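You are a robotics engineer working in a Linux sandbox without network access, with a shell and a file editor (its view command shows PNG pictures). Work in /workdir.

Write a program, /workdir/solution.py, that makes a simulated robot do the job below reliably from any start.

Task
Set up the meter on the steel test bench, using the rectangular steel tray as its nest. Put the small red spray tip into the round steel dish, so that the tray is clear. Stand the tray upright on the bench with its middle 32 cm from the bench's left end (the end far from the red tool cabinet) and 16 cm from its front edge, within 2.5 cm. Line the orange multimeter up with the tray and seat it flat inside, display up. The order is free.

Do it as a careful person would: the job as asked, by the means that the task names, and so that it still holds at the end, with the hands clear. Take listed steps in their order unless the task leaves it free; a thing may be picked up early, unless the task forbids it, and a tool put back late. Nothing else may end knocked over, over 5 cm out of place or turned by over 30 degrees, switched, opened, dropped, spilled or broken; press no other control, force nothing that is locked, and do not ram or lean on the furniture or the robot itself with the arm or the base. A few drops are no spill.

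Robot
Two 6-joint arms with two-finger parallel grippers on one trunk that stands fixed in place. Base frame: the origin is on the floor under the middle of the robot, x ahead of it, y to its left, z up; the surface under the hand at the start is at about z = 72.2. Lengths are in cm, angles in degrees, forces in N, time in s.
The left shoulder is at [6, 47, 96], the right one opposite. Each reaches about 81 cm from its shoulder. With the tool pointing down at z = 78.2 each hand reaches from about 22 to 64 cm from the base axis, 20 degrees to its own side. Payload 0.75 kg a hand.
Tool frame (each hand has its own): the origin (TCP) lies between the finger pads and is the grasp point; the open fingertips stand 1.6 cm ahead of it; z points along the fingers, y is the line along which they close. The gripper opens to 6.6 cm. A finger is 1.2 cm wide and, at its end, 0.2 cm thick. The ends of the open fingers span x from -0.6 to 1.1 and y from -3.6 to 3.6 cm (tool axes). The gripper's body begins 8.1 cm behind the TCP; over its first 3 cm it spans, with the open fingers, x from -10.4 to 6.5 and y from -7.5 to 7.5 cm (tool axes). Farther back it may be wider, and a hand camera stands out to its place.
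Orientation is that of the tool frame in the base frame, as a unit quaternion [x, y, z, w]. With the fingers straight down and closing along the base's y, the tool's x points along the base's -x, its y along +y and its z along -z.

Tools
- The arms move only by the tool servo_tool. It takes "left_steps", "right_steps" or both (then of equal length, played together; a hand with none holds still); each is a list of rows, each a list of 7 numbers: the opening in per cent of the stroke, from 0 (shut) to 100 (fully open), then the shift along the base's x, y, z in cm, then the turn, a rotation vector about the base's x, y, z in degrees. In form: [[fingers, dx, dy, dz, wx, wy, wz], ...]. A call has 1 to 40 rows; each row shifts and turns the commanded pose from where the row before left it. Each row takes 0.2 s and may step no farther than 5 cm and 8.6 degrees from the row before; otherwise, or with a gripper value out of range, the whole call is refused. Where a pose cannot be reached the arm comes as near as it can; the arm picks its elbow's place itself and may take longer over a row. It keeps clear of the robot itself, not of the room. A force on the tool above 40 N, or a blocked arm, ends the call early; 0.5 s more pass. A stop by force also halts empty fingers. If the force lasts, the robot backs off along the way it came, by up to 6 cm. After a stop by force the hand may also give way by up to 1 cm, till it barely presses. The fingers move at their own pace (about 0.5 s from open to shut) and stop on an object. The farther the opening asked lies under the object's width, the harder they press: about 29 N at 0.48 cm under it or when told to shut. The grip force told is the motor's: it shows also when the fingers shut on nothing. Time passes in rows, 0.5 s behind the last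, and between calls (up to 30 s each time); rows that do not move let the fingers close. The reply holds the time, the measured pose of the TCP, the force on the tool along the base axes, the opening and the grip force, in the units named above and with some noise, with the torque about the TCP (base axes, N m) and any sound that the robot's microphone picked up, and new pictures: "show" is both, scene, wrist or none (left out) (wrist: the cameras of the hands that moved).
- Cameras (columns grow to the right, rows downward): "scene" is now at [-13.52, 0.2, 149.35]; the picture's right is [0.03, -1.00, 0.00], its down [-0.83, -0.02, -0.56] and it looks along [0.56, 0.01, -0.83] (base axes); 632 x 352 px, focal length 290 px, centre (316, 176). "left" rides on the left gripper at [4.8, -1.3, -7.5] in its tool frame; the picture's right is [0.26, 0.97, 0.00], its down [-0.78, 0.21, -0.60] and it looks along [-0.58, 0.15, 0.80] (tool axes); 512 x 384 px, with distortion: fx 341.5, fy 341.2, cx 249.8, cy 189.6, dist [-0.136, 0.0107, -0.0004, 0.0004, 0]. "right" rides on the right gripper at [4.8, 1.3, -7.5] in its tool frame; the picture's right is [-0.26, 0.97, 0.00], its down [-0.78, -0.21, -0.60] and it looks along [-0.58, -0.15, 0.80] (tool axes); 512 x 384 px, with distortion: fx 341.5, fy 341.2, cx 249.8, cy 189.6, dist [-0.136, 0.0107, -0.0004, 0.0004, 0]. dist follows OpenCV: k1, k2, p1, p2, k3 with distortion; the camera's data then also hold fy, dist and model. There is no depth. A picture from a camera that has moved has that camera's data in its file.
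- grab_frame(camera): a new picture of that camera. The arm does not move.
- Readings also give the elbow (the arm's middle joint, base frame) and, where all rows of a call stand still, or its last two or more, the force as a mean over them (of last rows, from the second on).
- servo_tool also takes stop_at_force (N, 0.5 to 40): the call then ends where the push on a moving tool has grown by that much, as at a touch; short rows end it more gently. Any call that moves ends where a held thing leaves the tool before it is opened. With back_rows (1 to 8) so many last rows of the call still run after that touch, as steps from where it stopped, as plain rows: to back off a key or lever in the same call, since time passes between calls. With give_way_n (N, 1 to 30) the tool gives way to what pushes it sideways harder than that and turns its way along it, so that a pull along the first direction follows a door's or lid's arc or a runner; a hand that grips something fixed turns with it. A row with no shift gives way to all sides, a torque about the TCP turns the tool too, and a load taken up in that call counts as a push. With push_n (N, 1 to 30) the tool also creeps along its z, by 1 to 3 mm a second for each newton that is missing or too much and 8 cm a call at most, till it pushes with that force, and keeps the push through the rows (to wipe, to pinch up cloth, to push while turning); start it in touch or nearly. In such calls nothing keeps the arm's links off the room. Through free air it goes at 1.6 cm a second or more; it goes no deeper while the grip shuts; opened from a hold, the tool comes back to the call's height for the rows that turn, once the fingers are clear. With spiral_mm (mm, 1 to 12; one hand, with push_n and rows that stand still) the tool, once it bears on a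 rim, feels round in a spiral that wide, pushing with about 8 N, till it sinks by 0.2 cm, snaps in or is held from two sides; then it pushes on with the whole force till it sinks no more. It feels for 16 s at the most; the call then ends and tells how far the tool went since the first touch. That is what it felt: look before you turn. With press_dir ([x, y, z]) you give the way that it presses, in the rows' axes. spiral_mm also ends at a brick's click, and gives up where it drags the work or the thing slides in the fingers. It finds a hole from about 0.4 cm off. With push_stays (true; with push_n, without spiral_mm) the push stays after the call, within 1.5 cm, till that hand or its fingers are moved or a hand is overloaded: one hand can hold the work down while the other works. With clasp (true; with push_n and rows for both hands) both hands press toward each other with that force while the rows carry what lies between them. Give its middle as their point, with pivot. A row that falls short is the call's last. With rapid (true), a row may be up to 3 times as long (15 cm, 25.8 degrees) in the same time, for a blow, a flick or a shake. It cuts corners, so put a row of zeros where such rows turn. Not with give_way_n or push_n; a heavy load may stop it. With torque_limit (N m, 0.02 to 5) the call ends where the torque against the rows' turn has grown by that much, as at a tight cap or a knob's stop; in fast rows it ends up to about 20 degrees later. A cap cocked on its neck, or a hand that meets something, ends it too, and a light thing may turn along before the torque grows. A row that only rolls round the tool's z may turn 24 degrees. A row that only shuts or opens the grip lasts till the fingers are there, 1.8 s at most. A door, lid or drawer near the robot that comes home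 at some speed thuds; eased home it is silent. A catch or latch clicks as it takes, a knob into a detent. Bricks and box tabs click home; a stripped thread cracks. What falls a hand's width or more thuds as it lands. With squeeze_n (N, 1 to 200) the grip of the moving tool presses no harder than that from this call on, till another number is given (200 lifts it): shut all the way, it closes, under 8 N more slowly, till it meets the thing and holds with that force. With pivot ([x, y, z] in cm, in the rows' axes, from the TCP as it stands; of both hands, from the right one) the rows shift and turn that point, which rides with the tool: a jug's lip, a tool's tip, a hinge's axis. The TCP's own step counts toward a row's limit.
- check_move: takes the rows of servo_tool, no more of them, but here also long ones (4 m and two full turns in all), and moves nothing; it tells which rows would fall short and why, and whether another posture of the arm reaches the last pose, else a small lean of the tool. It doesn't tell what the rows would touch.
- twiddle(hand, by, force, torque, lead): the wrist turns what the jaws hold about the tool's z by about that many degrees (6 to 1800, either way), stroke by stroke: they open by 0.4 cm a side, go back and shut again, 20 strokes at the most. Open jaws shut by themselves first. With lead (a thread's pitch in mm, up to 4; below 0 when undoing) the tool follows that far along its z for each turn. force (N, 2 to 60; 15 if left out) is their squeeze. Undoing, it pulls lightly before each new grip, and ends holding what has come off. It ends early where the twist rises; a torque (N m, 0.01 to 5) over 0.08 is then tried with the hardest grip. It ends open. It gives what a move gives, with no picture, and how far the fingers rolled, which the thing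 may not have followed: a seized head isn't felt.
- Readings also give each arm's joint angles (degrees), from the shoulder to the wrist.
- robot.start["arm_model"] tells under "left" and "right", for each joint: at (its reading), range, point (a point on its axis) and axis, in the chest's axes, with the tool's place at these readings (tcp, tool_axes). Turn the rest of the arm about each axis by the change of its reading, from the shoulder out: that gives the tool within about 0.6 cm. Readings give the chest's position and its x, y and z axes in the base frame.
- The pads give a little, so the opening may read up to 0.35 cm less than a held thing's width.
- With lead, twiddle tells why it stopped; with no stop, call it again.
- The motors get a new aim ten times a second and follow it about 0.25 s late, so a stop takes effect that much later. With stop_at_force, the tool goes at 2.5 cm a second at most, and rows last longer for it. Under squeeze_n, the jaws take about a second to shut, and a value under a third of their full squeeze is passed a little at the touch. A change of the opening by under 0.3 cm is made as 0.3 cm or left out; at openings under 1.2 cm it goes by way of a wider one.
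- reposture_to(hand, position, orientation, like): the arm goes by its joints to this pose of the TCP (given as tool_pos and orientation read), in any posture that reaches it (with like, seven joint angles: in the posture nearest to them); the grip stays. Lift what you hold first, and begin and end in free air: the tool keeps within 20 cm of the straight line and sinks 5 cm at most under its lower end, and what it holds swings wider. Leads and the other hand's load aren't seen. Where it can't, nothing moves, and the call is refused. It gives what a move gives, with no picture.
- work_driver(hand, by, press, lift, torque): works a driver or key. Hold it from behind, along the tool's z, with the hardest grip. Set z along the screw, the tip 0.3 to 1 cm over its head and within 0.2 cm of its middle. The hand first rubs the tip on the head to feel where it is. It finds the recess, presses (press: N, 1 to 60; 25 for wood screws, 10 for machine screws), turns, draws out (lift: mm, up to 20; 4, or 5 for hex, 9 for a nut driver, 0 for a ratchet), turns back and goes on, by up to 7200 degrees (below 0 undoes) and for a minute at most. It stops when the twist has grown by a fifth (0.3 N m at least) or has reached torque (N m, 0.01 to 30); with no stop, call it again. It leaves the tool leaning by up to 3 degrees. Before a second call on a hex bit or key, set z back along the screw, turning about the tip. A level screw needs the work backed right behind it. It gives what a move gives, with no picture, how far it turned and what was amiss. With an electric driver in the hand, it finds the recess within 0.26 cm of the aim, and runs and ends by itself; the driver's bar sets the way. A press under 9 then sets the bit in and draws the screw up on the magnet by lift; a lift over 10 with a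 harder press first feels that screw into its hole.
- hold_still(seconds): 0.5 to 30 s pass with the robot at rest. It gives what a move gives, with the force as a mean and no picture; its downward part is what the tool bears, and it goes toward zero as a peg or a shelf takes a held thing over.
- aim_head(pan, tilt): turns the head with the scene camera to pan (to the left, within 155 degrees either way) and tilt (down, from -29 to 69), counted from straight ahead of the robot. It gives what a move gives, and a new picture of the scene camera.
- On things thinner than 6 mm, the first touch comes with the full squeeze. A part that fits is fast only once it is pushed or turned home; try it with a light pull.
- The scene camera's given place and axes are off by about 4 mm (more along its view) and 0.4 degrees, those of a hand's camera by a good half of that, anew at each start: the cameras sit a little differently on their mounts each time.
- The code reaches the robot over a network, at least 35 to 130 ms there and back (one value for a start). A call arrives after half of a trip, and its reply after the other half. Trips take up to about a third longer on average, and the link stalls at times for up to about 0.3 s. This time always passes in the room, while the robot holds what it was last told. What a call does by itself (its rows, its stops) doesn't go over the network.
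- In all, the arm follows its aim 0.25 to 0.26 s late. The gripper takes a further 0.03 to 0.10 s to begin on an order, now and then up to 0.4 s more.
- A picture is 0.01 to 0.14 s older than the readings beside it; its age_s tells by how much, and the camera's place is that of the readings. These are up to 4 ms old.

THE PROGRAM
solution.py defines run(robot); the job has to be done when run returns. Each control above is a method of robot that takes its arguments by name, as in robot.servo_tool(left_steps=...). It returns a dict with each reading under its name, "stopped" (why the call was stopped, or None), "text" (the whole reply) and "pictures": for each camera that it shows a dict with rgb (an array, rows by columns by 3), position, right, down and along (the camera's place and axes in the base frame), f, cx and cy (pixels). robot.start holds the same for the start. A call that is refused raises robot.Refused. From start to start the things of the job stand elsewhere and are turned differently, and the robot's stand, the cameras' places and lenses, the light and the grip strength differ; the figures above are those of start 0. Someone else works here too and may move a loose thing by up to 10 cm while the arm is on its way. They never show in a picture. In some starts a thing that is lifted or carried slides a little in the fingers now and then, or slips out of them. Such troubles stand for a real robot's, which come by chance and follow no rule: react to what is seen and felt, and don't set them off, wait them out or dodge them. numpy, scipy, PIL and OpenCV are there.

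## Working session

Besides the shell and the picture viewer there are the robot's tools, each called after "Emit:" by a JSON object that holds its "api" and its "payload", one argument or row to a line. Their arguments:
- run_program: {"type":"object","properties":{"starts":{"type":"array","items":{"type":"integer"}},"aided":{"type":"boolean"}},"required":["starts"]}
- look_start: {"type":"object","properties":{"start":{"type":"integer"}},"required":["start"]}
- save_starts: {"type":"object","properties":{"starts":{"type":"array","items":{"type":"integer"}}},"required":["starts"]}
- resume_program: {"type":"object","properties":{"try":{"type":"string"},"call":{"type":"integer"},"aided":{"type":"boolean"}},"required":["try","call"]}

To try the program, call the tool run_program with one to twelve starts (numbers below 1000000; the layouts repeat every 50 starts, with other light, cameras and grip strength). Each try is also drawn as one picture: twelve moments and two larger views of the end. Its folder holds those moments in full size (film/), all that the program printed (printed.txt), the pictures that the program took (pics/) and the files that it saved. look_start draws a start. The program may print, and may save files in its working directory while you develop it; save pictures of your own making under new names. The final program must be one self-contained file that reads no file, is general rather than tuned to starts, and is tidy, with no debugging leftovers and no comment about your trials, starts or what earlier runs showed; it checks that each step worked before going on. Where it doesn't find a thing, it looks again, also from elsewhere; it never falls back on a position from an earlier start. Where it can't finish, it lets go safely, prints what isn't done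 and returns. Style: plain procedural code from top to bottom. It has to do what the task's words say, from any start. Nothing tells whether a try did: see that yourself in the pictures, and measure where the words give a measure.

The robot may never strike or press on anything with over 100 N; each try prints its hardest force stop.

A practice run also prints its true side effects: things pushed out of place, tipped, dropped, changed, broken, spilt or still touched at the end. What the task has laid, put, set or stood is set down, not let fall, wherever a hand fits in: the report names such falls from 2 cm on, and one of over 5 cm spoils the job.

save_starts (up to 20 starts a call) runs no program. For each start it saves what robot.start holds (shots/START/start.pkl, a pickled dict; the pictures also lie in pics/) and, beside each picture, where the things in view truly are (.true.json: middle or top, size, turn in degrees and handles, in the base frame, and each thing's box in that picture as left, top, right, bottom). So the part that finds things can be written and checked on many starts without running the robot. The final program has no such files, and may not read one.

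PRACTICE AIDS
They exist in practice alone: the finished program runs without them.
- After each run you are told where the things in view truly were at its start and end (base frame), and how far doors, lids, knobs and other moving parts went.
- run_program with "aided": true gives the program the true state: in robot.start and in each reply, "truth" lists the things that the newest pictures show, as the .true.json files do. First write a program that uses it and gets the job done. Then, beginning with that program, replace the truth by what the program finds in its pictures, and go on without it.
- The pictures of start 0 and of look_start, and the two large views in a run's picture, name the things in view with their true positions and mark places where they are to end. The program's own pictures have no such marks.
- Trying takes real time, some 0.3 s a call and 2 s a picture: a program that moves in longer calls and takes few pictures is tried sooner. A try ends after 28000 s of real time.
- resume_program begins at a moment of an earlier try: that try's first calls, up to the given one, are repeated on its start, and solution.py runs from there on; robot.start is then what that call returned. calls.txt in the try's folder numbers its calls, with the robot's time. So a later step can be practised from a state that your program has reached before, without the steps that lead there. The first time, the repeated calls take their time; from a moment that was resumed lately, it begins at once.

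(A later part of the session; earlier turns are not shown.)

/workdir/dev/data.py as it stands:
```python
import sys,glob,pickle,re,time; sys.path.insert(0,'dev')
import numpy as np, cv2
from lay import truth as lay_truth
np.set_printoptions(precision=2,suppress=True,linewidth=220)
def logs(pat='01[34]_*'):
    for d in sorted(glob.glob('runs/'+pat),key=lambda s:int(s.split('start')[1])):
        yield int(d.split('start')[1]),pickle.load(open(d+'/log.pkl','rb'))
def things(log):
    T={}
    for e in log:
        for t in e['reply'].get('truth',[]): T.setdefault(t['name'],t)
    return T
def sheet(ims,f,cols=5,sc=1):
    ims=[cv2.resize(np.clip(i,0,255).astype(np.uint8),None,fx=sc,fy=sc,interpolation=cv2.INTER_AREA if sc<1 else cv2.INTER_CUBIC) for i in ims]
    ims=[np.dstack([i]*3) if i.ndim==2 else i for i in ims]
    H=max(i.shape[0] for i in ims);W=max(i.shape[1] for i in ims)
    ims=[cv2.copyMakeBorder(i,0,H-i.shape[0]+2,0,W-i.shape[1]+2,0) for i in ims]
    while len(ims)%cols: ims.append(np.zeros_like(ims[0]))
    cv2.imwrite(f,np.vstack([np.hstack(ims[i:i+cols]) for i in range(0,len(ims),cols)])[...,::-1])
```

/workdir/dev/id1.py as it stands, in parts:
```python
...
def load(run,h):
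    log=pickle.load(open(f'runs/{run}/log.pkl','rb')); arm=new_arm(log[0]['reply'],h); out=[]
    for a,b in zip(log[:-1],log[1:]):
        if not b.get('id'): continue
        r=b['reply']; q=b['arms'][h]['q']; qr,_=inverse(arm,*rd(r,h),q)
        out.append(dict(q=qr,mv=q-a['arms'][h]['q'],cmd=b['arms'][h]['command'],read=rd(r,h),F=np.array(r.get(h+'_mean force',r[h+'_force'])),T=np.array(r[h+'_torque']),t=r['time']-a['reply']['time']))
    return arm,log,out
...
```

```bash
cd /workdir; ls runs | tail; cat runs/019_start13/dev.txt | cut -c1-230; cat dev/x7.py; cat dev/build.py
```

```text
018_start54
018_start55
018_start56
018_start57
018_start58
018_start59
018_start60
018_start61
019_start13
019_start26
   #1 l [-0.02 -0.05  0.16] [-0. 88.  7.] F13 r [0.24 0.26 0.09] [ 0. 92. 17.] F12
   meter [ 31.45 -11.91  72.2   78.6   -0.     0.  ] 0.9461538461538461 1.0
   tray [40.19 22.22 72.2  91.22 -0.    0.  ] 0.6334848864046426
   dish [57.21  5.01] 0.55199766
   tip [40.5 22.5] 3.7901037
== t 4.2 [] goal [37.5, 10.6, 72.2, 89.8, 0.0, 0.0] meter [31.5, -11.9, 72.2, 78.6, -0.0, 0.0] tray [40.2, 22.2, 72.2, 91.2, -0.0, 0.0] dish [57.2, 5.0, 72.2, 1.8, 0.0, 0.0] tip [40.3, 22.3] tip(40.2 22.0 74.0 -90 0) tray(40.2 22.
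   plan_tray left (0, 0, -90, 0) 0.0
   #3 l [-0.16  0.15  0.22] [-0. 61.  5.] F10
   observe left tray [ 0.03  0.5   0.02  1.44 -2.48  1.68] view 0.80 found 1.00 chi 3.0 [0.11 0.22 0.22 0.29 0.77 0.5 ]
   #4 l [-0.18 -0.03  0.  ] [ 3. 45. 28.] F7
   observe left tray [-0.01 -0.16 -0.04 -0.09 -0.09  0.14] view 0.28 found 1.00 chi 0.3 [1.24 0.19 1.15 0.47 1.59 4.1 ]
   #5 l [0.14 0.01 0.05] [ 3. 38. 28.] F6
   #7 l [ 0.11 -0.24  0.26] [ 3. 45. 43.] F16
   #8 l [-0.02 -0.08 -0.08] [ 3. 45. 43.] F15
   tray width 0.24
   #10 l [-0.05  0.02  0.11] [ 3. 53. 43.] F9
== done True
   #11 l [ 0.33 -0.01  0.18] [ 3. 88.  7.] F10
   meter [ 31.46 -11.91  72.2   78.55  -0.     0.  ] 0.9461538461538461 1.0
   tray [37.47 10.55 72.2  88.11  0.   -0.  ] 0.5351347583643736
   dish [57.23  5.06] 0.55239564
   tip [37.5 10.5] 3.2268748
== t 27.5 [] goal [37.5, 10.6, 72.2, 89.8, 0.0, 0.0] meter [31.5, -11.9, 72.2, 78.6, -0.0, 0.0] tray [37.5, 10.6, 72.2, 88.1, 0.0, -0.0] dish [57.2, 5.1, 72.2, 2.3, -0.0, -0.0] tip [37.6, 10.7] tip(37.4 10.4 74.0 -91 0) tray(37.4 
   plan_tip (np.float64(0.9725645331498429), 'left', 5.4, (array([37.59, 10.74, 72.6 ]), np.float64(-93.93832347349257), 27)) (np.float64(0.5755522369932918), (array([57.23,  5.06, 74.  ]), np.float64(-54.30534432064781), 36))
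   #13 l [0.07 0.06 0.06] [ 3. 63.  4.] F14
   observe left tray [ 0.25  0.41 -0.03  1.67 -0.49 -0.02] view 0.75 found 1.00 chi 1.4 [0.11 0.2  0.27 0.31 0.81 0.51]
   tip [37.5 10.5] 5.378741
   #14 l [-0.32  0.3  -0.25] [ 44.  36. -89.] F7
   tip [37.5 10. ] 5.672612
   #15 l [-0.13  0.03 -0.11] [ 47.  33. -91.] F15
   tip [37.5 10.5] 5.9130764
   #16 l [-0.07 -0.01 -0.1 ] [ 50.  30. -93.] F15
   tip width 2.64
   #18 l [ 0.13 -0.08  0.2 ] [ 44.  34. -86.] F13
   tip width 2.64
   #19 l [-0.01  0.13 -0.02] [ 40.  14. -47.] F16
   tip width 2.64
   dish [57.11  4.77] 0.5041396
   #20 l [ 0.01  0.19 -0.17] [ 24.  30. -33.] F24
   tip width 2.64
   dish [57.17  4.88] 0.49001804
   #21 l [-0.    0.05 -0.03] [ 27.  28. -36.] F23
   #23 l [ 0.02  0.   -0.27] [ 29.  26. -40.] F23
   tip [58.  4.] 5.929704
== done True
   #24 l [ 0.1  -0.15  0.2 ] [ 3. 88.  7.] F12
   meter [ 31.46 -11.91  72.2   78.6   -0.     0.  ] 0.9461538461538461 1.0
   tray [38.46 10.39 72.2  89.41 -0.   -0.  ] 0.5450849189158851
   dish [57.32  4.29] 0.503393
   tip [58.5  5. ] 3.5689158
== t 57.0 [] goal [37.5, 10.6, 72.2, 89.8, 0.0, 0.0] meter [31.5, -11.9, 72.2, 78.6, -0.0, 0.0] tray [37.6, 10.7, 72.2, 89.0, 0.0, -0.0] dish [57.3, 4.3, 72.2, -3.6, 0.0, -0.0] tip [58.3, 5.2] tip(57.1 4.6 75.0 -50 0) tray(38.3 10
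   carry_meter [0.08] {'left': np.float64(-95.9532107637719), 'right': np.float64(89.0467892362281)}
   #26 l [-0.24 -0.33  0.23] [ 2. 62.  5.] F29 r [-0.33  0.33  0.18] [-0. 64.  6.] F18
   observe left meter [-0.   -0.35  0.01 -0.55  0.12  0.24] view 1.00 found 0.98 chi 1.0 [0.11 0.15 0.41 0.52 0.94 0.63]
   observe right meter [ 0.16 -0.78 -0.08 -3.74 -0.42  1.51] view 1.00 found 1.00 chi 1.8 [0.26 0.23 0.38 0.48 0.94 1.11]
   #27 l [-0.17  0.12 -0.29] [ 79.  35. -14.] F6 r [-0.27  0.01  0.23] [ 94.  45. -51.] F5
   observe left meter [-0.26  0.06 -0.15 -0.17 -0.54  0.12] view 0.45 found 0.97 chi 1.0 [0.13 0.07 0.25 0.64 0.9  0.97]
   observe right meter [-0.1  -0.46 -0.31 -0.19 -0.26 -0.09] view 0.65 found 0.89 chi 0.8 [0.1  0.07 0.16 0.55 0.5  0.81]
   #28 l [-0.03 -0.01  0.02] [ 87.  34. -22.] F16 r [ 0.   -0.01 -0.01] [105.  45. -64.] F11
   observe left meter [-0.04  0.02  0.02  0.02 -0.24 -0.14] view 0.48 found 0.97 chi 0.3 [0.03 0.09 0.17 0.56 0.71 0.64]
   observe right meter [ 0.   -0.02  0.    0.01  0.07 -0.05] view 0.63 found 0.91 chi 0.0 [0.03 0.07 0.12 0.48 0.39 0.57]
   #29 l [-0.28  0.01 -0.1 ] [ 87.  32. -22.] F18 r [-0.04 -0.01  0.01] [108.  45. -66.] F11
   #30 l [ 0.15  0.15 -0.43] [ 87.  32. -21.] F32 r [-0.07  0.12 -0.17] [109.  45. -66.] F25
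   hold [  -0.03   -0.17    3.39 -178.88    0.     -0.  ] width 9.87 [ 31.42 -12.08  72.2   78.23  -0.     0.  ] tip(57.1 4.6 75.0 -50 0) tray(38.3 10.4 73.9 -91 0) meter(30.9 -12.5 75.0 79 0)
   #31 l [ 0.16  0.15 -0.23] [ 85.  32. -19.] F20 r [-0.25  0.13  0.25] [108.  44. -64.] F22
   carry [ 0.05 -0.15 -0.01  2.19 -0.    0.  ] width 9.83 tip(57.1 4.6 75.0 -50 0) tray(38.3 10.4 73.9 -91 0) meter(31.0 -12.7 75.6 81 1)
   #32 l [-0.39  0.01 -0.43] [ 88.  31. -21.] F20 r [ 0.04  0.   -0.22] [105.  45. -62.] F22
   carry [ 0.15 -0.    0.32 -2.57 -0.    0.  ] width 9.78 tip(57.1 4.6 75.0 -50 0) tray(38.3 10.4 73.9 -91 0) meter(31.1 -12.5 75.9 87 1)
   #33 l [ 0.01  0.   -0.37] [ 81.  32. -13.] F14 r [ 0.28 -0.01  0.09] [ 98.  43. -52.] F21
   carry [-0.15 -0.02  0.14 -1.67 -0.    0.  ] width 9.78 tip(57.1 4.6 75.0 -50 0) tray(38.3 10.4 73.9 -91 0) meter(30.8 -12.6 79.4 88 2)
   see_meter [ 31.37 -12.28  76.66  88.25   0.94  -1.46] 0.5692307692307692 0.8648648648648649 [0.07 0.11 0.08 0.45 0.47 0.59]
   see_meter [ 31.26 -12.25  76.66  88.01   1.24  -1.25] 0.5384615384615384 0.7857142857142857 [0.09 0.11 0.09 0.46 0.58 0.74]
   hold [  -0.07   -0.01    3.36 -179.59   -0.      0.  ] width 9.78 [ 31.31 -12.26  76.67  88.08   1.13  -1.3 ] tip(57.1 4.6 75.0 -50 0) tray(38.3 10.4 73.9 -91 0) meter(30.8 -12.6 79.4 88 2)
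   #34 l [-0.38 -0.19  0.03] [ 85.  34. -20.] F17 r [ 0.09 -0.19 -0.15] [100.  40. -49.] F26
   carry [ 0.12  0.19  0.06 -2.63  1.13 -1.3 ] width 9.78 tip(57.1 4.6 75.0 -50 0) tray(38.3 10.4 73.9 -91 0) meter(31.9 -9.1 79.4 86 3)
   #35 l [-0.37 -0.13  0.01] [ 87.  36. -25.] F17 r [ 0.06 -0.09 -0.13] [ 99.  39. -44.] F26
   carry [ 0.13  0.11  0.06 -2.47  1.13 -1.3 ] width 9.82 tip(57.1 4.6 75.0 -50 0) tray(38.3 10.4 73.9 -91 0) meter(32.8 -5.9 79.4 86 3)
   #36 l [-0.33 -0.09 -0.08] [ 88.  38. -29.] F16 r [ 0.04 -0.13 -0.05] [ 97.  36. -39.] F27
   carry [ 0.12  0.11  0.06 -2.07  1.13 -1.3 ] width 9.76 tip(57.1 4.6 75.0 -50 0) tray(38.3 10.4 73.9 -91 0) meter(33.7 -2.6 79.4 86 2)
   #37 l [-0.22 -0.17 -0.03] [ 86.  41. -33.] F15 r [ 0.18 -0.19 -0.05] [ 95.  34. -33.] F26
   carry [ 0.01  0.19  0.04 -2.39  1.13 -1.3 ] width 9.76 tip(57.1 4.6 75.0 -50 0) tray(38.3 10.4 73.9 -91 0) meter(34.5 0.8 79.4 86 2)
   #38 l [-0.28 -0.16  0.12] [ 85.  44. -36.] F17 r [ 0.2  -0.18 -0.13] [ 90.  32. -26.] F29
   carry [ 0.02  0.18  0.   -2.7   1.13 -1.3 ] width 9.76 tip(57.1 4.6 75.0 -50 0) tray(38.3 10.4 73.9 -91 0) meter(35.5 4.1 79.3 85 3)
   #39 l [-0.22 -0.19 -0.05] [ 83.  47. -38.] F17 r [ 0.29 -0.22 -0.13] [ 85.  31. -18.] F29
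   carry [-0.04  0.21  0.09 -2.95  1.13 -1.3 ] width 9.75 tip(57.1 4.6 75.0 -50 0) tray(38.3 10.4 73.9 -91 0) meter(36.3 7.4 79.3 85 3)
   #40 l [-0.09 -0.26  0.05] [ 81.  49. -41.] F18 r [ 0.33 -0.24 -0.09] [78. 31. -8.] F30
   carry [-0.14  0.27  0.02 -2.5   1.13 -1.3 ] width 9.77 tip(57.1 4.6 75.0 -50 0) tray(38.3 10.4 73.9 -91 0) meter(37.1 10.7 79.2 85 3)
   see_meter [37.41 10.9  76.42 85.53 -1.8  -2.44] 0.5538461538461539 0.9444444444444444 [0.07 0.11 0.08 0.37 0.51 0.54]
   see_meter [37.49 10.93 76.58 85.41 -1.54 -2.26] 0.5384615384615384 0.9571428571428572 [0.07 0.09 0.08 0.4  0.4  0.55]
   hold [  -0.11    0.11    3.38 -178.49    0.      0.  ] width 9.77 [37.44 10.93 76.51 85.44 -1.61 -2.31] tip(57.1 4.6 75.0 -50 0) tray(38.3 10.4 73.9 -91 0) meter(37.1 10.7 79.2 85 3)
   observe left tray [ 0.57 -0.05  0.28  0.61 -0.   -0.68] view 0.12 found 0.95 chi 8.6 [1.23 0.49 1.12 1.27 3.36 3.6 ]
   observe right tray [ 0.47 -0.13  0.2   0.13 -0.11 -0.47] view 0.09 found 1.00 chi 3.1 [1.5  0.48 1.28 0.99 3.52 3.78]
   see_meter [37.12 10.93 76.25 85.36 -1.72 -2.08] 0.5538461538461539 0.9444444444444444 [0.06 0.11 0.08 0.37 0.51 0.54]
   see_meter [36.92 11.04 76.49 85.68 -1.52 -1.83] 0.5384615384615384 0.9571428571428572 [0.07 0.09 0.08 0.4  0.4  0.54]
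   hold [  -0.07    0.13    3.39 -179.96    0.      0.  ] width 9.70 [37.02 11.03 76.38 85.42 -1.48 -1.93] tip(57.1 4.6 75.0 -50 0) tray(38.3 10.4 73.9 -91 0) meter(37.1 10.7 79.2 85 3)
   line_up 0.27 0.92 [-0.92  0.28  4.18 -4.01 -1.48 -1.93]
   #41 l [-0.07 -0.1   0.03] [ 80.  50. -40.] F20 r [-0.01 -0.16 -0.16] [76. 31. -7.] F29
   carry [ 0.03  0.15  0.06 -0.32 -1.48 -1.93] width 9.63 tip(57.1 4.6 75.0 -50 0) tray(38.3 10.4 73.9 -91 0) meter(38.1 10.6 79.4 89 3)
   see_meter [38.1  10.81 76.43 88.99 -1.18 -3.  ] 0.5692307692307692 0.9324324324324325 [0.06 0.11 0.08 0.38 0.49 0.52]
   see_meter [37.91 10.93 76.68 89.3  -0.96 -2.74] 0.5153846153846153 0.9552238805970149 [0.08 0.1  0.08 0.42 0.45 0.59]
   hold [  -0.11    0.11    3.4  -179.88    0.      0.  ] width 9.63 [38.   10.91 76.56 89.03 -0.92 -2.86] tip(57.1 4.6 75.0 -50 0) tray(38.3 10.4 73.9 -91 0) meter(38.1 10.6 79.4 89 3)
   observe left tray [ 0.06  0.01  0.03  0.04  0.02 -0.09] view 0.10 found 1.00 chi 0.2 [1.18 0.53 1.11 1.3  3.69 3.7 ]
   observe right tray [ 0.07  0.01  0.03 -0.12 -0.03 -0.06] view 0.07 found 0.90 chi 0.2 [1.28 0.52 1.2  1.8  3.58 3.72]
   see_meter [38.06 10.8  76.41 88.97 -1.17 -2.96] 0.5692307692307692 0.9324324324324325 [0.06 0.11 0.08 0.38 0.49 0.52]
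   see_meter [37.87 10.93 76.66 89.33 -0.97 -2.71] 0.5153846153846153 0.9552238805970149 [0.08 0.1  0.09 0.42 0.45 0.59]
   hold [  -0.1     0.12    3.4  -179.9     0.      0.  ] width 9.63 [37.97 10.91 76.54 89.04 -0.92 -2.82] tip(57.1 4.6 75.0 -50 0) tray(38.3 10.4 73.9 -91 0) meter(38.1 10.6 79.4 89 3)
   line_up 0.16 -0.01 [ 0.01  0.16  4.34 -0.39 -0.92 -2.82]
   #42 l [-0.32 -0.16  0.21] [ 83.  49. -44.] F23 r [-0.24 -0.1  -0.34] [ 80.  30. -12.] F14
   carry [ 0.27  0.16  0.06 -0.29 -0.92 -2.82] width 9.67 tip(57.1 4.6 75.0 -50 0) tray(38.3 10.4 73.9 -91 0) meter(38.4 10.6 77.6 89 5)
   see_meter [38.34 10.65 74.56 89.03 -3.38 -3.18] 0.5615384615384615 0.8767123287671232 [0.08 0.15 0.1  0.42 0.7  0.62]
   see_meter [38.16 10.82 74.78 89.4  -3.22 -2.9 ] 0.5153846153846153 0.9552238805970149 [0.08 0.1  0.09 0.42 0.43 0.57]
   hold [  -0.12    0.24    3.37 -179.86    0.      0.  ] width 9.67 [38.25 10.79 74.69 89.09 -3.09 -2.99] tip(57.1 4.6 75.0 -50 0) tray(38.3 10.4 73.9 -91 0) meter(38.4 10.6 77.6 89 5)
   lower_in tilt [-2.18 -0.16]
   #43 l [ 0.07  0.   -0.03] [ 85.  49. -48.] F28 r [ 0.26 -0.03 -0.  ] [ 83.  30. -15.] F31
   carry [-0.19  0.02  0.02 -1.15 -3.09 -2.99] width 9.64 tip(57.1 4.6 75.0 -50 0) tray(38.3 10.4 73.9 -91 0) meter(37.9 10.6 75.4 88 0)
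   see_meter [37.66 11.29 72.72 88.43  1.82 -0.36] 0.5615384615384615 0.7671232876712328 [0.08 0.2  0.13 0.44 0.93 0.61]
   see_meter [37.52 10.68 72.81 87.91 -1.21 -0.01] 0.5230769230769231 0.9117647058823529 [0.09 0.12 0.1  0.45 0.49 0.68]
   hold [  -0.02    0.08    3.25 -179.66    0.      0.  ] width 9.64 [37.67 10.93 72.64 88.07 -0.07 -0.63] tip(57.1 4.6 75.0 -50 0) tray(38.3 10.4 73.9 -91 0) meter(37.9 10.6 75.4 88 0)
   #44 l [-0.01  0.01  0.15] [ 85.  50. -48.] F17 r [0.08 0.07 0.12] [ 85.  31. -17.] F20
   #45 l [-0.   -0.1   0.08] [ 76.  54. -39.] F15 r [-0.04  0.14  0.22] [ 78.  33. -10.] F19
== done True
   #46 l [-0.12  0.06  0.08] [ 3. 89.  7.] F8 r [0.05 0.09 0.13] [ 1. 92. 20.] F7
   meter [38.44 11.   72.2  88.35 -0.    0.  ] 1.0 0.9307692307692308
   tray [66.37 -8.64 72.2  88.13  0.    0.  ] 0.26911156903164607
   dish [57.21  4.46] 0.49008477
   tip [58.5  5. ] 3.3158808
== t 102.8 [] goal [37.5, 10.6, 72.2, 89.8, 0.0, 0.0] meter [38.4, 11.0, 72.2, 88.3, -0.0, 0.0] tray [66.4, -8.6, 72.2, 88.1, 0.0, 0.0] dish [57.2, 4.5, 72.2, 1.1, -0.0, 0.0] tip [58.3, 5.2] tip(57.1 4.6 75.0 -50 0) tray(38.3 10.4
   push left [0.  0.  0.  7.5] 0.0 [38.23  3.51 72.2  88.35  0.    0.  ]
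   #48 l [-0.19 -0.07  0.15] [ 3. 67.  4.] F13
   observe left meter [-0.42 -0.27  0.18 -0.11  0.54 -0.13] view 1.00 found 0.88 chi 0.9 [0.42 0.4  0.42 0.59 1.67 1.61]
   #49 l [-0.12 -0.05 -0.03] [  3.  53. -50.] F7
   observe left meter [0. 0. 0. 0. 0. 0.] view 0.00 found 0.00 chi 0.0 [1.89 1.84 1.34 5.36 4.14 4.28]
== done False
   #50 l [-0.   -0.09  0.16] [ 3. 89.  7.] F9
   meter [ 38.44  11.    72.2  448.24  -0.     0.  ] 1.0 0.9230769230769231
   tray [66.29 -8.7  72.2  87.67 -0.   -0.  ] 0.26017536285104925
   dish [57.34  4.4 ] 0.49648932
   tip [58.5  5. ] 3.2464557
== t 117.8 [] goal [37.5, 10.6, 72.2, 89.8, 0.0, 0.0] meter [38.4, 11.0, 72.2, 448.2, -0.0, 0.0] tray [66.4, -8.6, 72.2, 88.1, 0.0, 0.0] dish [57.3, 4.4, 72.2, -3.5, -0.0, 0.0] tip [58.3, 5.2] tip(57.1 4.6 75.0 -50 0) tray(38.3 10
   push left [0.  0.  0.  7.5] 0.0 [ 38.21   3.5   72.2  448.24   0.     0.  ]
   #52 l [ 0.16 -0.15  0.08] [ 3. 67.  4.] F14
   observe left meter [-0.31 -0.21  0.16  0.15  0.7  -0.39] view 1.00 found 0.88 chi 0.5 [0.42 0.39 0.42 0.58 1.61 1.61]
   #53 l [-0.1  -0.05  0.13] [  3.  53. -50.] F6
   observe left meter [0. 0. 0. 0. 0. 0.] view 0.00 found 0.00 chi 0.0 [1.92 1.86 1.35 5.35 4.2  4.35]
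== done False
   #54 l [ 0.   -0.06 -0.05] [ 3. 89.  7.] F9
   meter [38.45 11.   72.2  88.34 -0.    0.  ] 1.0 0.9153846153846154
   tray [66.38 -8.76 72.2  88.06 -0.    0.  ] 0.24979327774416832
   dish [57.23  4.44] 0.48791185
   tip [58.5  5. ] 3.4019022
== t 132.8 [] goal [37.5, 10.6, 72.2, 89.8, 0.0, 0.0] meter [38.4, 11.0, 72.2, 88.3, -0.0, 0.0] tray [66.4, -8.6, 72.2, 88.1, 0.0, 0.0] dish [57.2, 4.4, 72.2, 1.0, 0.0, -0.0] tip [58.3, 5.2] tip(57.1 4.6 75.0 -50 0) tray(38.3 10.4
   push left [0.  0.  0.  7.5] 0.0 [38.23  3.51 72.2  88.34  0.    0.  ]
   #56 l [-0.07 -0.1  -0.04] [ 3. 67.  4.] F14
   observe left meter [-0.25 -0.22  0.13  0.08  0.76 -0.36] view 1.00 found 0.88 chi 0.3 [0.43 0.39 0.42 0.59 1.64 1.65]
   #57 l [-0.2  -0.    0.08] [  3.  53. -50.] F7
   observe left meter [0. 0. 0. 0. 0. 0.] view 0.00 found 0.00 chi 0.0 [1.93 1.88 1.36 5.37 4.25 4.4 ]
== done False
   #58 l [ 0.06 -0.09  0.19] [ 3. 88.  7.] F9
   meter [38.44 11.   72.2  88.35 -0.    0.  ] 1.0 0.9384615384615385
   tray [66.36 -8.67 72.2  88.25  0.    0.  ] 0.25976459192189344
   dish [57.21  4.52] 0.49505988
   tip [58.5  5. ] 3.3183484
== t 147.9 [] goal [37.5, 10.6, 72.2, 89.8, 0.0, 0.0] meter [38.4, 11.0, 72.2, 88.4, -0.0, 0.0] tray [66.4, -8.6, 72.2, 88.1, 0.0, 0.0] dish [57.2, 4.5, 72.2, 1.2, -0.0, 0.0] tip [58.3, 5.2] tip(57.1 4.6 75.0 -50 0) tray(38.3 10.4
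   push left [0.  0.  0.  7.5] 0.0 [38.23  3.51 72.2  88.35  0.    0.  ]
   #60 l [-0.04 -0.35  0.04] [ 3. 67.  4.] F13
   observe left meter [-0.2  -0.18  0.13  0.07  0.75 -0.38] view 1.00 found 0.88 chi 0.3 [0.42 0.38 0.43 0.59 1.62 1.6 ]
   #61 l [-0.2  -0.05 -0.06] [  3.  53. -50.] F7
   observe left meter [0. 0. 0. 0. 0. 0.] view 0.00 found 0.00 chi 0.0 [1.94 1.89 1.37 5.37 4.28 4.44]
== done False
   #62 l [ 0.06 -0.   -0.08] [ 3. 89.  7.] F7
   meter [38.44 11.   72.2  88.28 -0.    0.  ] 1.0 0.9307692307692308
   tray [66.24 -8.61 72.2  88.1  -0.    0.  ] 0.2681129315126698
   dish [57.24  4.61] 0.49360532
   tip [58.5  5. ] 3.2087967
== t 162.9 [] goal [37.5, 10.6, 72.2, 89.8, 0.0, 0.0] meter [38.4, 11.0, 72.2, 88.3, -0.0, 0.0] tray [66.4, -8.6, 72.2, 88.1, 0.0, 0.0] dish [57.2, 4.6, 72.2, 2.0, -0.0, 0.0] tip [58.3, 5.2] tip(57.1 4.6 75.0 -50 0) tray(38.3 10.4
   push left [0.  0.  0.  7.5] 0.0 [38.22  3.5  72.2  88.28  0.    0.  ]
   #64 l [ 0.01 -0.23  0.05] [ 3. 67.  4.] F14
   observe left meter [-0.17 -0.15  0.09  0.12  0.61 -0.35] view 1.00 found 0.88 chi 0.2 [0.4  0.39 0.42 0.57 1.61 1.54]
   #65 l [-0.07 -0.11 -0.04] [  3.  53. -50.] F7
   observe left meter [0. 0. 0. 0. 0. 0.] view 0.00 found 0.00 chi 0.0 [1.95 1.91 1.37 5.36 4.31 4.47]
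== done False
   #66 l [ 0.09 -0.16  0.11] [ 3. 89.  7.] F8
   meter [38.44 11.   72.2  88.29 -0.    0.  ] 1.0 0.9307692307692308
   tray [66.47 34.09 72.2  89.96  0.    0.  ] 0.26582947280257935
   dish [57.36  4.35] 0.49114284
   tip [58.5  5. ] 3.2649586
== t 177.6 [] goal [37.5, 10.6, 72.2, 89.8, 0.0, 0.0] meter [38.4, 11.0, 72.2, 88.3, -0.0, 0.0] tray [66.5, 34.1, 72.2, 90.0, 0.0, 0.0] dish [57.4, 4.4, 72.2, -3.2, -0.0, 0.0] tip [58.3, 5.2] tip(57.1 4.6 75.0 -50 0) tray(38.3 10.
   push left [0.  0.  0.  7.5] 0.0 [38.22  3.5  72.2  88.29  0.    0.  ]
   #68 l [-0.32 -0.09  0.19] [ 3. 67.  3.] F12
   observe left meter [-0.17 -0.14  0.12  0.12  0.67 -0.32] view 1.00 found 0.88 chi 0.2 [0.42 0.39 0.41 0.59 1.64 1.63]
   #69 l [-0.17 -0.27 -0.19] [  3.  53. -50.] F7
   observe left meter [0. 0. 0. 0. 0. 0.] view 0.00 found 0.00 chi 0.0 [1.95 1.91 1.37 5.36 4.33 4.49]
== done False
   #70 l [ 0.04 -0.27  0.09] [ 3. 89.  7.] F9
   meter [38.44 11.   72.2  88.29 -0.    0.  ] 1.0 0.9307692307692308
   tray [66.32 -8.71 72.2  87.6   0.   -0.  ] 0.24991945182916891
   dish [57.23  4.54] 0.49706137
   tip [58.5  5. ] 3.4229147
== t 192.6 [] goal [37.5, 10.6, 72.2, 89.8, 0.0, 0.0] meter [38.4, 11.0, 72.2, 88.3, -0.0, 0.0] tray [66.3, -8.7, 72.2, 87.6, 0.0, -0.0] dish [57.2, 4.5, 72.2, 1.2, 0.0, -0.0] tip [58.3, 5.2] tip(57.1 4.6 75.0 -50 0) tray(38.3 10.
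   push left [0.  0.  0.  7.5] 0.0 [38.22  3.5  72.2  88.29  0.    0.  ]
   #72 l [-0.06 -0.02  0.13] [ 3. 67.  4.] F10
   observe left meter [-0.16 -0.17  0.1   0.2   0.71 -0.44] view 1.00 found 0.87 chi 0.2 [0.43 0.39 0.42 0.58 1.62 1.64]
   #73 l [-0.02 -0.19  0.  ] [  3.  53. -50.] F7
   observe left meter [0. 0. 0. 0. 0. 0.] view 0.00 found 0.00 chi 0.0 [1.97 1.92 1.38 5.36 4.35 4.51]
== done False
   #74 l [-0.08 -0.13 -0.1 ] [ 3. 89.  7.] F8
Not done: the tray is not in its place; the meter is not seated in the tray
from x1 import *
def overlay(run,i,hand):
    log=pickle.load(open('runs/%s/log.pkl'%run,'rb')); job=restore(log[i])
    pic=scene_picture(job) if hand=='scene' else hand_picture(job,hand); im=(pic['rgb']*(0.55+0.45*pic['free'][...,None])).astype(np.uint8).copy()
    if hand=='scene': im=pic['rgb'].copy()
    if job['meter'] is not None: draw(im,pic,place(meter_pts(),job['meter']),(0,255,255))
    if job['tray'] is not None: draw(im,pic,place(tray_pts(),job['tray']),(0,255,0))
    if hand=='scene': im=cv2.resize(pic['rgb'][80:224,190:382],None,fx=512/192,fy=512/192,interpolation=cv2.INTER_CUBIC)
    cv2.putText(im,'%s #%d %s'%(run,i,hand),(3,14),0,0.5,(255,255,0),1)
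    return im
if __name__=='__main__':
    ims=[]
    for a in sys.argv[1:]:
        if '_' in a: run=a
        else: ims.append(overlay(run,int(a[:-1]),{'l':'left','r':'right','s':'scene'}[a[-1]]))
    sheet(ims,'viz/m.png',min(3,len(ims)),1)
import sys,re,glob
def source(dev=True,extra=None):
    s=''.join(open(f).read() for f in sorted(glob.glob('/workdir/src/[a-d]_*.py')))
    if extra: s+=open(extra).read()
    if not dev: s=''.join(l for l in s.splitlines(True) if '# DEV' not in l)
    return s
if __name__=='__main__':
    a=sys.argv[1:]
    s=source('final' not in a,next((x for x in a if x.endswith('.py')),None))
    compile(s,'solution.py','exec'); open('/workdir/solution.py','w').write(s); print(len(s.splitlines()),'lines')
```

```bash
cd /workdir; cat dev/S.py dev/x1.py dev/x5.py; ls dev shots | head -100
```

```text
import sys; sys.path.insert(0,'/workdir/dev')
from build import source as _source
open('/tmp/_sol.py','w').write(_source())
exec(compile(_source(),'/tmp/_sol.py','exec'))
from data import logs,things,sheet
class Fake:
    def __init__(s,start): s.start=start
def tp(t): return flat_pose(t['centre'],t['yaw'])
from S import *
import sys
def restore(e):
    job=copy.deepcopy(e['job']); job['reply']=e['reply']; job['clutter']=np.zeros(GRID.shape[:2],np.float32); return job
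def draw(im,pic,pts,col):
    for p in project(pic,pts): cv2.circle(im,(int(p[0]*16),int(p[1]*16)),20,col,-1,cv2.LINE_AA,4)
def meter_pts(): return np.vstack([outline(PLATE[0], -PLATE[1], PLATE[1], PLATE[2], 0.5)[0],outline(*DISPLAY, PLATE[2] + 0.02, 0.4)[0]])
def tray_pts(): return outline(TRAY[0],-TRAY[1],TRAY[1],TRAY[2],0.4,1.5)[0]
if __name__=='__main__':
    log=pickle.load(open('runs/017_start13/log.pkl','rb'))
    ims=[]
    for i in (33,49,64,71):
        job=restore(log[i])
        for hand in HANDS:
            pic=hand_picture(job,hand); im=(pic['rgb']*(0.6+0.4*pic['free'][...,None])).astype(np.uint8).copy()
            g=job['meter'].copy(); g[2]=BENCH_Z+4.3
            if i==71: g[:2]=job['tray'][:2]
            fit=fit_meter(pic,g,np.array([1,1,1,4,6,6.]))
            print(i,hand,g,fit['pose'],fit['view'],fit['found'])
            draw(im,pic,place(meter_pts(),g),(0,255,255)); draw(im,pic,place(meter_pts(),fit['pose']),(255,0,0))
            draw(im,pic,place(tray_pts(),job['tray']),(0,255,0))
            ims.append(im)
    sheet(ims,'viz/m.png',4,0.95)
from x1 import *
import io,contextlib,glob,os
def jobs():
    out={}
    for d in glob.glob('runs/018_*'):
        out[int(d.split('start')[1])%50]=pickle.load(open(d+'/job.pkl','rb'))
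    for i,log in logs():
        if i in out: continue
        f='/tmp/job%d.pkl'%i
        if not os.path.exists(f):
            job=new_job(Fake(log[0]['reply'])); take(job,log[2]['reply'])
            with contextlib.redirect_stdout(io.StringIO()): read_scene(job)
            job.pop('robot'); pickle.dump(job,open(f,'wb'))
        out[i]=pickle.load(open(f,'rb'))
    return dict(sorted(out.items()))
def fm(m): return '(%.0f %.0f %.0f)'%(m[0],m[1],m[3]%180)
def solve(job,depth,limit=0.4):
    out=[fm(job['meter'])]
    for n in range(7):
        e=seat_effort(job,job['meter'][None])[0]
        if e<limit: out.append('seat %.2f'%e); return out,n
        t=time.process_time(); p,c=plan_push(job,job['meter'],depth)
        if p is None: out.append('NONE'); return out,99
        job['meter']=p['end']; out.append('%s%s c%.2f%s'%(p['hand'][0],p['push'].round().astype(int).tolist(),p['cost'],fm(p['end'])))
    out.append('STUCK %.2f'%e); return out,99
if __name__=='__main__':
    for i,job in jobs().items():
        for depth in (1,2):
            t=time.process_time(); o,n=solve(copy.deepcopy(job),depth); print(i,depth,job['goal'][:2].round(),*o,'%.1fs'%(time.process_time()-t))
dev:
S.py
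act.py
act_old.py
ba.pkl
ba.py
ba2.py
build.py
cal.pkl
camerr.py
chk.py
data.py
devhead.py
ex1.py
ex10.py
ex2.py
ex3.py
ex4.py
ex5.py
ex6.py
ex7.py
ex8.py
ex9.py
fitj.py
fitj2.py
fitj3.py
fitk.py
id1.py
id2.pkl
id2.py
id3.py
id4.py
k2.py
k3.py
k4.py
k5.py
k6.py
kin.py
lay.py
lib.py
list.py
mont.py
see.py
see2.py
t1.py
t2.py
traycases.pkl
v1.py
v10.py
v11.py
v2.py
v3.py
v4.py
v5.py
v6.py
v7.py
v8.py
v9.py
w1.py
w2.py
w3.py
w4.py
w5.py
w6.py
w7.py
x1.py
x2.py
x3.py
x4.py
x5.py
x6.py
x7.py

shots:
0
1
10
11
12
13
14
15
16
17
18
19
2
20
21
22
23
24
25
26
27
28
29
3
4
5
```

```bash
cd /workdir; cat > dev/x8.py <<'EOF'
from x1 import *
run=sys.argv[1]; a,b=int(sys.argv[2]),int(sys.argv[3])
log=pickle.load(open('runs/%s/log.pkl'%run,'rb'))
for i in range(a,min(b+1,len(log))):
    r=log[i]['reply']; j=log[i]['job']
    print(i,'%.1f'%r['time'],list(r.get('pictures',{})),'L',j['left']['p'],'R',j['right']['p'],*['%s(%.1f %.1f %.1f %d %d)'%(t['name'].split()[-1][-5:],*t['centre'],t['yaw'],t['tilt']) for t in r.get('truth',[]) if t['name'].split()[-1] in ('multimeter','tray','tip','dish','bowl')])
EOF
python3 dev/x8.py 019_start13 11 26; ls runs/019_start13; cat runs/019_start13/calls.txt | head -30
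```

```text
calls.txt
dev.txt
film
film.png
log.pkl
pics
printed.txt
solution.py
1 3.0 s servo_tool
2 4.2 s aim_head
3 9.0 s servo_tool
4 12.1 s servo_tool
5 14.2 s servo_tool
6 15.8 s servo_tool
7 19.0 s servo_tool
8 20.1 s servo_tool
9 21.7 s servo_tool
10 23.1 s servo_tool
11 26.4 s servo_tool
12 27.5 s aim_head
13 32.6 s servo_tool
14 36.2 s servo_tool
15 37.6 s servo_tool
16 39.4 s servo_tool
17 40.9 s servo_tool
18 42.5 s servo_tool
19 44.7 s servo_tool
20 46.6 s servo_tool
21 48.8 s servo_tool
22 50.3 s servo_tool
23 51.7 s servo_tool
24 55.9 s servo_tool
25 57.0 s aim_head
26 62.6 s servo_tool
27 67.0 s servo_tool
28 68.7 s servo_tool
29 70.2 s servo_tool
30 71.5 s servo_toolTraceback (most recent call last):
  File "/workdir/dev/x8.py", line 6, in <module>
    print(i,'%.1f'%r['time'],list(r.get('pictures',{})),'L',j['left']['p'],'R',j['right']['p'],*['%s(%.1f %.1f %.1f %d %d)'%(t['name'].split()[-1][-5:],*t['centre'],t['yaw'],t['tilt']) for t in r.get('truth',[]) if t['name'].split()[-1] in ('multimeter','tray','tip','dish','bowl')])
                                                                                                                                                         ~^^^^^^^^^^
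KeyError: 'centre'
```

```bash
cd /workdir; sed -i "s/for t in r.get('truth',\[\]) if t/for t in r.get('truth',[]) if 'centre' in t and t/" dev/x8.py; python3 dev/x8.py 019_start13 11 26; python3 - <<'EOF'
import pickle
log=pickle.load(open('runs/019_start13/log.pkl','rb'))
for t in log[2]['reply']['truth']: print(t)
EOF
```

```text
11 26.4 [] L [ 29.67  44.01 104.82] R [ 27.52 -40.36 106.89] tip(37.4 10.4 74.0 -91 0) tray(37.4 10.5 73.9 -91 0) meter(31.0 -12.3 75.0 78 0)
12 27.5 ['scene'] L [ 29.69  44.01 104.86] R [ 27.52 -40.36 106.89] tip(37.4 10.4 74.0 -91 0) tray(37.4 10.5 73.9 -91 0) meter(31.0 -12.3 75.0 78 0)
13 32.6 ['left'] L [28.73 16.95 90.64] R [ 27.5  -40.37 106.91] tip(37.4 10.4 74.0 -91 0) tray(37.4 10.5 73.9 -91 0) meter(31.0 -12.3 75.0 78 0) dish(56.3 4.3 74.3 105 0)
14 36.2 ['left'] L [38.05 13.31 80.06] R [ 27.49 -40.37 106.92] tip(37.4 10.4 74.0 -91 0) tray(37.4 10.5 73.9 -91 0) meter(31.0 -12.3 75.0 78 0) dish(56.3 4.3 74.3 105 0)
15 37.6 ['left'] L [37.63 12.19 77.25] R [ 27.49 -40.37 106.92] tip(37.4 10.4 74.0 -91 0) tray(37.4 10.5 73.9 -91 0) meter(31.0 -12.3 75.0 78 0) dish(56.3 4.3 74.3 105 0)
16 39.4 [] L [37.5  10.79 74.57] R [ 27.49 -40.38 106.93] tip(37.4 10.4 74.0 -91 0) tray(37.4 10.5 73.9 -91 0) meter(31.0 -12.3 75.0 78 0) dish(56.3 4.3 74.3 105 0)
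17 40.9 [] L [37.53 10.57 74.53] R [ 27.48 -40.38 106.93] tip(37.5 10.2 74.1 -89 1) tray(38.3 10.4 73.9 -91 0) meter(31.0 -12.3 75.0 78 0) dish(56.3 4.3 74.3 105 0)
18 42.5 [] L [37.31 10.86 78.46] R [ 27.48 -40.38 106.94] tip(37.2 10.4 78.0 -89 1) tray(38.3 10.4 73.9 -91 0) meter(31.0 -12.3 75.0 78 0) dish(56.3 4.3 74.3 105 0)
19 44.7 ['scene'] L [47.28  7.97 79.22] R [ 27.48 -40.38 106.94] tip(47.4 7.5 78.8 -49 10) tray(38.3 10.4 73.9 -91 0) meter(31.0 -12.3 75.0 78 0) dish(56.3 4.3 74.3 105 0)
20 46.6 ['scene'] L [56.8   4.99 79.37] R [ 27.48 -40.4  106.97] tip(56.9 4.5 79.0 -49 10) tray(38.3 10.4 73.9 -91 0) meter(31.0 -12.3 75.0 78 0) dish(56.3 4.3 74.3 105 0)
21 48.8 [] L [56.81  5.14 75.83] R [ 27.48 -40.4  106.98] tip(56.9 4.7 75.4 -50 9) tray(38.3 10.4 73.9 -91 0) meter(31.0 -12.3 75.0 78 0) dish(56.3 4.3 74.3 105 0)
22 50.3 [] L [56.99  5.09 75.91] R [ 27.48 -40.4  106.98] tip(57.1 4.6 75.0 -50 0) tray(38.3 10.4 73.9 -91 0) meter(31.0 -12.3 75.0 78 0) dish(56.3 4.3 74.3 105 0)
23 51.7 ['left'] L [54.89  7.96 81.02] R [ 27.48 -40.4  106.98] tip(57.1 4.6 75.0 -50 0) tray(38.3 10.4 73.9 -91 0) meter(31.0 -12.3 75.0 78 0) dish(56.3 4.3 74.3 105 0)
24 55.9 [] L [ 29.9   44.15 104.8 ] R [ 27.47 -40.41 106.99] tip(57.1 4.6 75.0 -50 0) tray(38.3 10.4 73.9 -91 0) meter(31.0 -12.3 75.0 78 0)
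25 57.0 ['scene'] L [ 29.88  44.15 104.79] R [ 27.47 -40.41 107.  ] tip(57.1 4.6 75.0 -50 0) tray(38.3 10.4 73.9 -91 0) meter(31.0 -12.3 75.0 78 0)
26 62.6 ['right', 'left'] L [24.09 -0.29 90.38] R [ 23.6  -19.27  92.52] tip(57.1 4.6 75.0 -50 0) tray(38.3 10.4 73.9 -91 0) meter(31.0 -12.3 75.0 78 0) dish(56.3 4.3 74.3 105 0)
{'name': 'red spray tip', 'centre': [40.2, 22.0, 74.0], 'size': [2.8, 2.8, 2.9], 'yaw': -90.0, 'tilt': 0, 'foot_top_z': [72.6, 75.5]}
{'name': 'parts dish', 'top': [56.3, 4.3, 73.6], 'size': [9.4, 9.4], 'yaw': 105.0}
{'name': 'steel drip tray', 'centre': [40.2, 22.0, 73.9], 'size': [13.0, 18.0, 3.5], 'yaw': -90.0, 'tilt': 0, 'foot_top_z': [72.2, 75.7]}
{'name': 'the steel test bench', 'top': [42.0, 15.0, 72.2], 'size': [40.0, 32.0], 'yaw': -90.0}
{'name': 'orange multimeter', 'centre': [31.0, -12.3, 75.0], 'size': [9.8, 16.0, 5.6], 'yaw': 78.0, 'tilt': 0, 'foot_top_z': [72.2, 77.8]}
{'name': 'drip tray', 'top': [40.2, 22.0, 72.6], 'size': [12.4, 17.4], 'yaw': -90.0}
{'name': 'motor shaft', 'centre': [32.8, -59.4, 83.5], 'moves': 'turns', 'axis': [0.97, 0.24, 0.0], 'pivot': [35.0, -58.8, 83.4], 'now': 0.0, 'shut_open': [0.0, 360.0]}
{'name': 'brass hose nipple', 'centre': [27.0, -36.2, 73.9], 'size': [3.5, 3.0, 3.5], 'yaw': -50.0, 'tilt': 0, 'foot_top_z': [72.2, 75.7]}
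{'name': 'brass hose union', 'centre': [44.2, -39.4, 73.7], 'size': [3.9, 3.4, 3.0], 'yaw': -110.0, 'tilt': 0, 'foot_top_z': [72.2, 75.2]}
```

```bash
cd /workdir; python3 - <<'EOF'
import pickle,cv2,numpy as np
log=pickle.load(open('runs/019_start13/log.pkl','rb'))
ims=[log[i]['reply']['pictures']['left']['rgb'] for i in (13,14,15)]
cv2.imwrite('viz/m.png',np.hstack(ims)[...,::-1])
EOF
```

```text
(no output)
```

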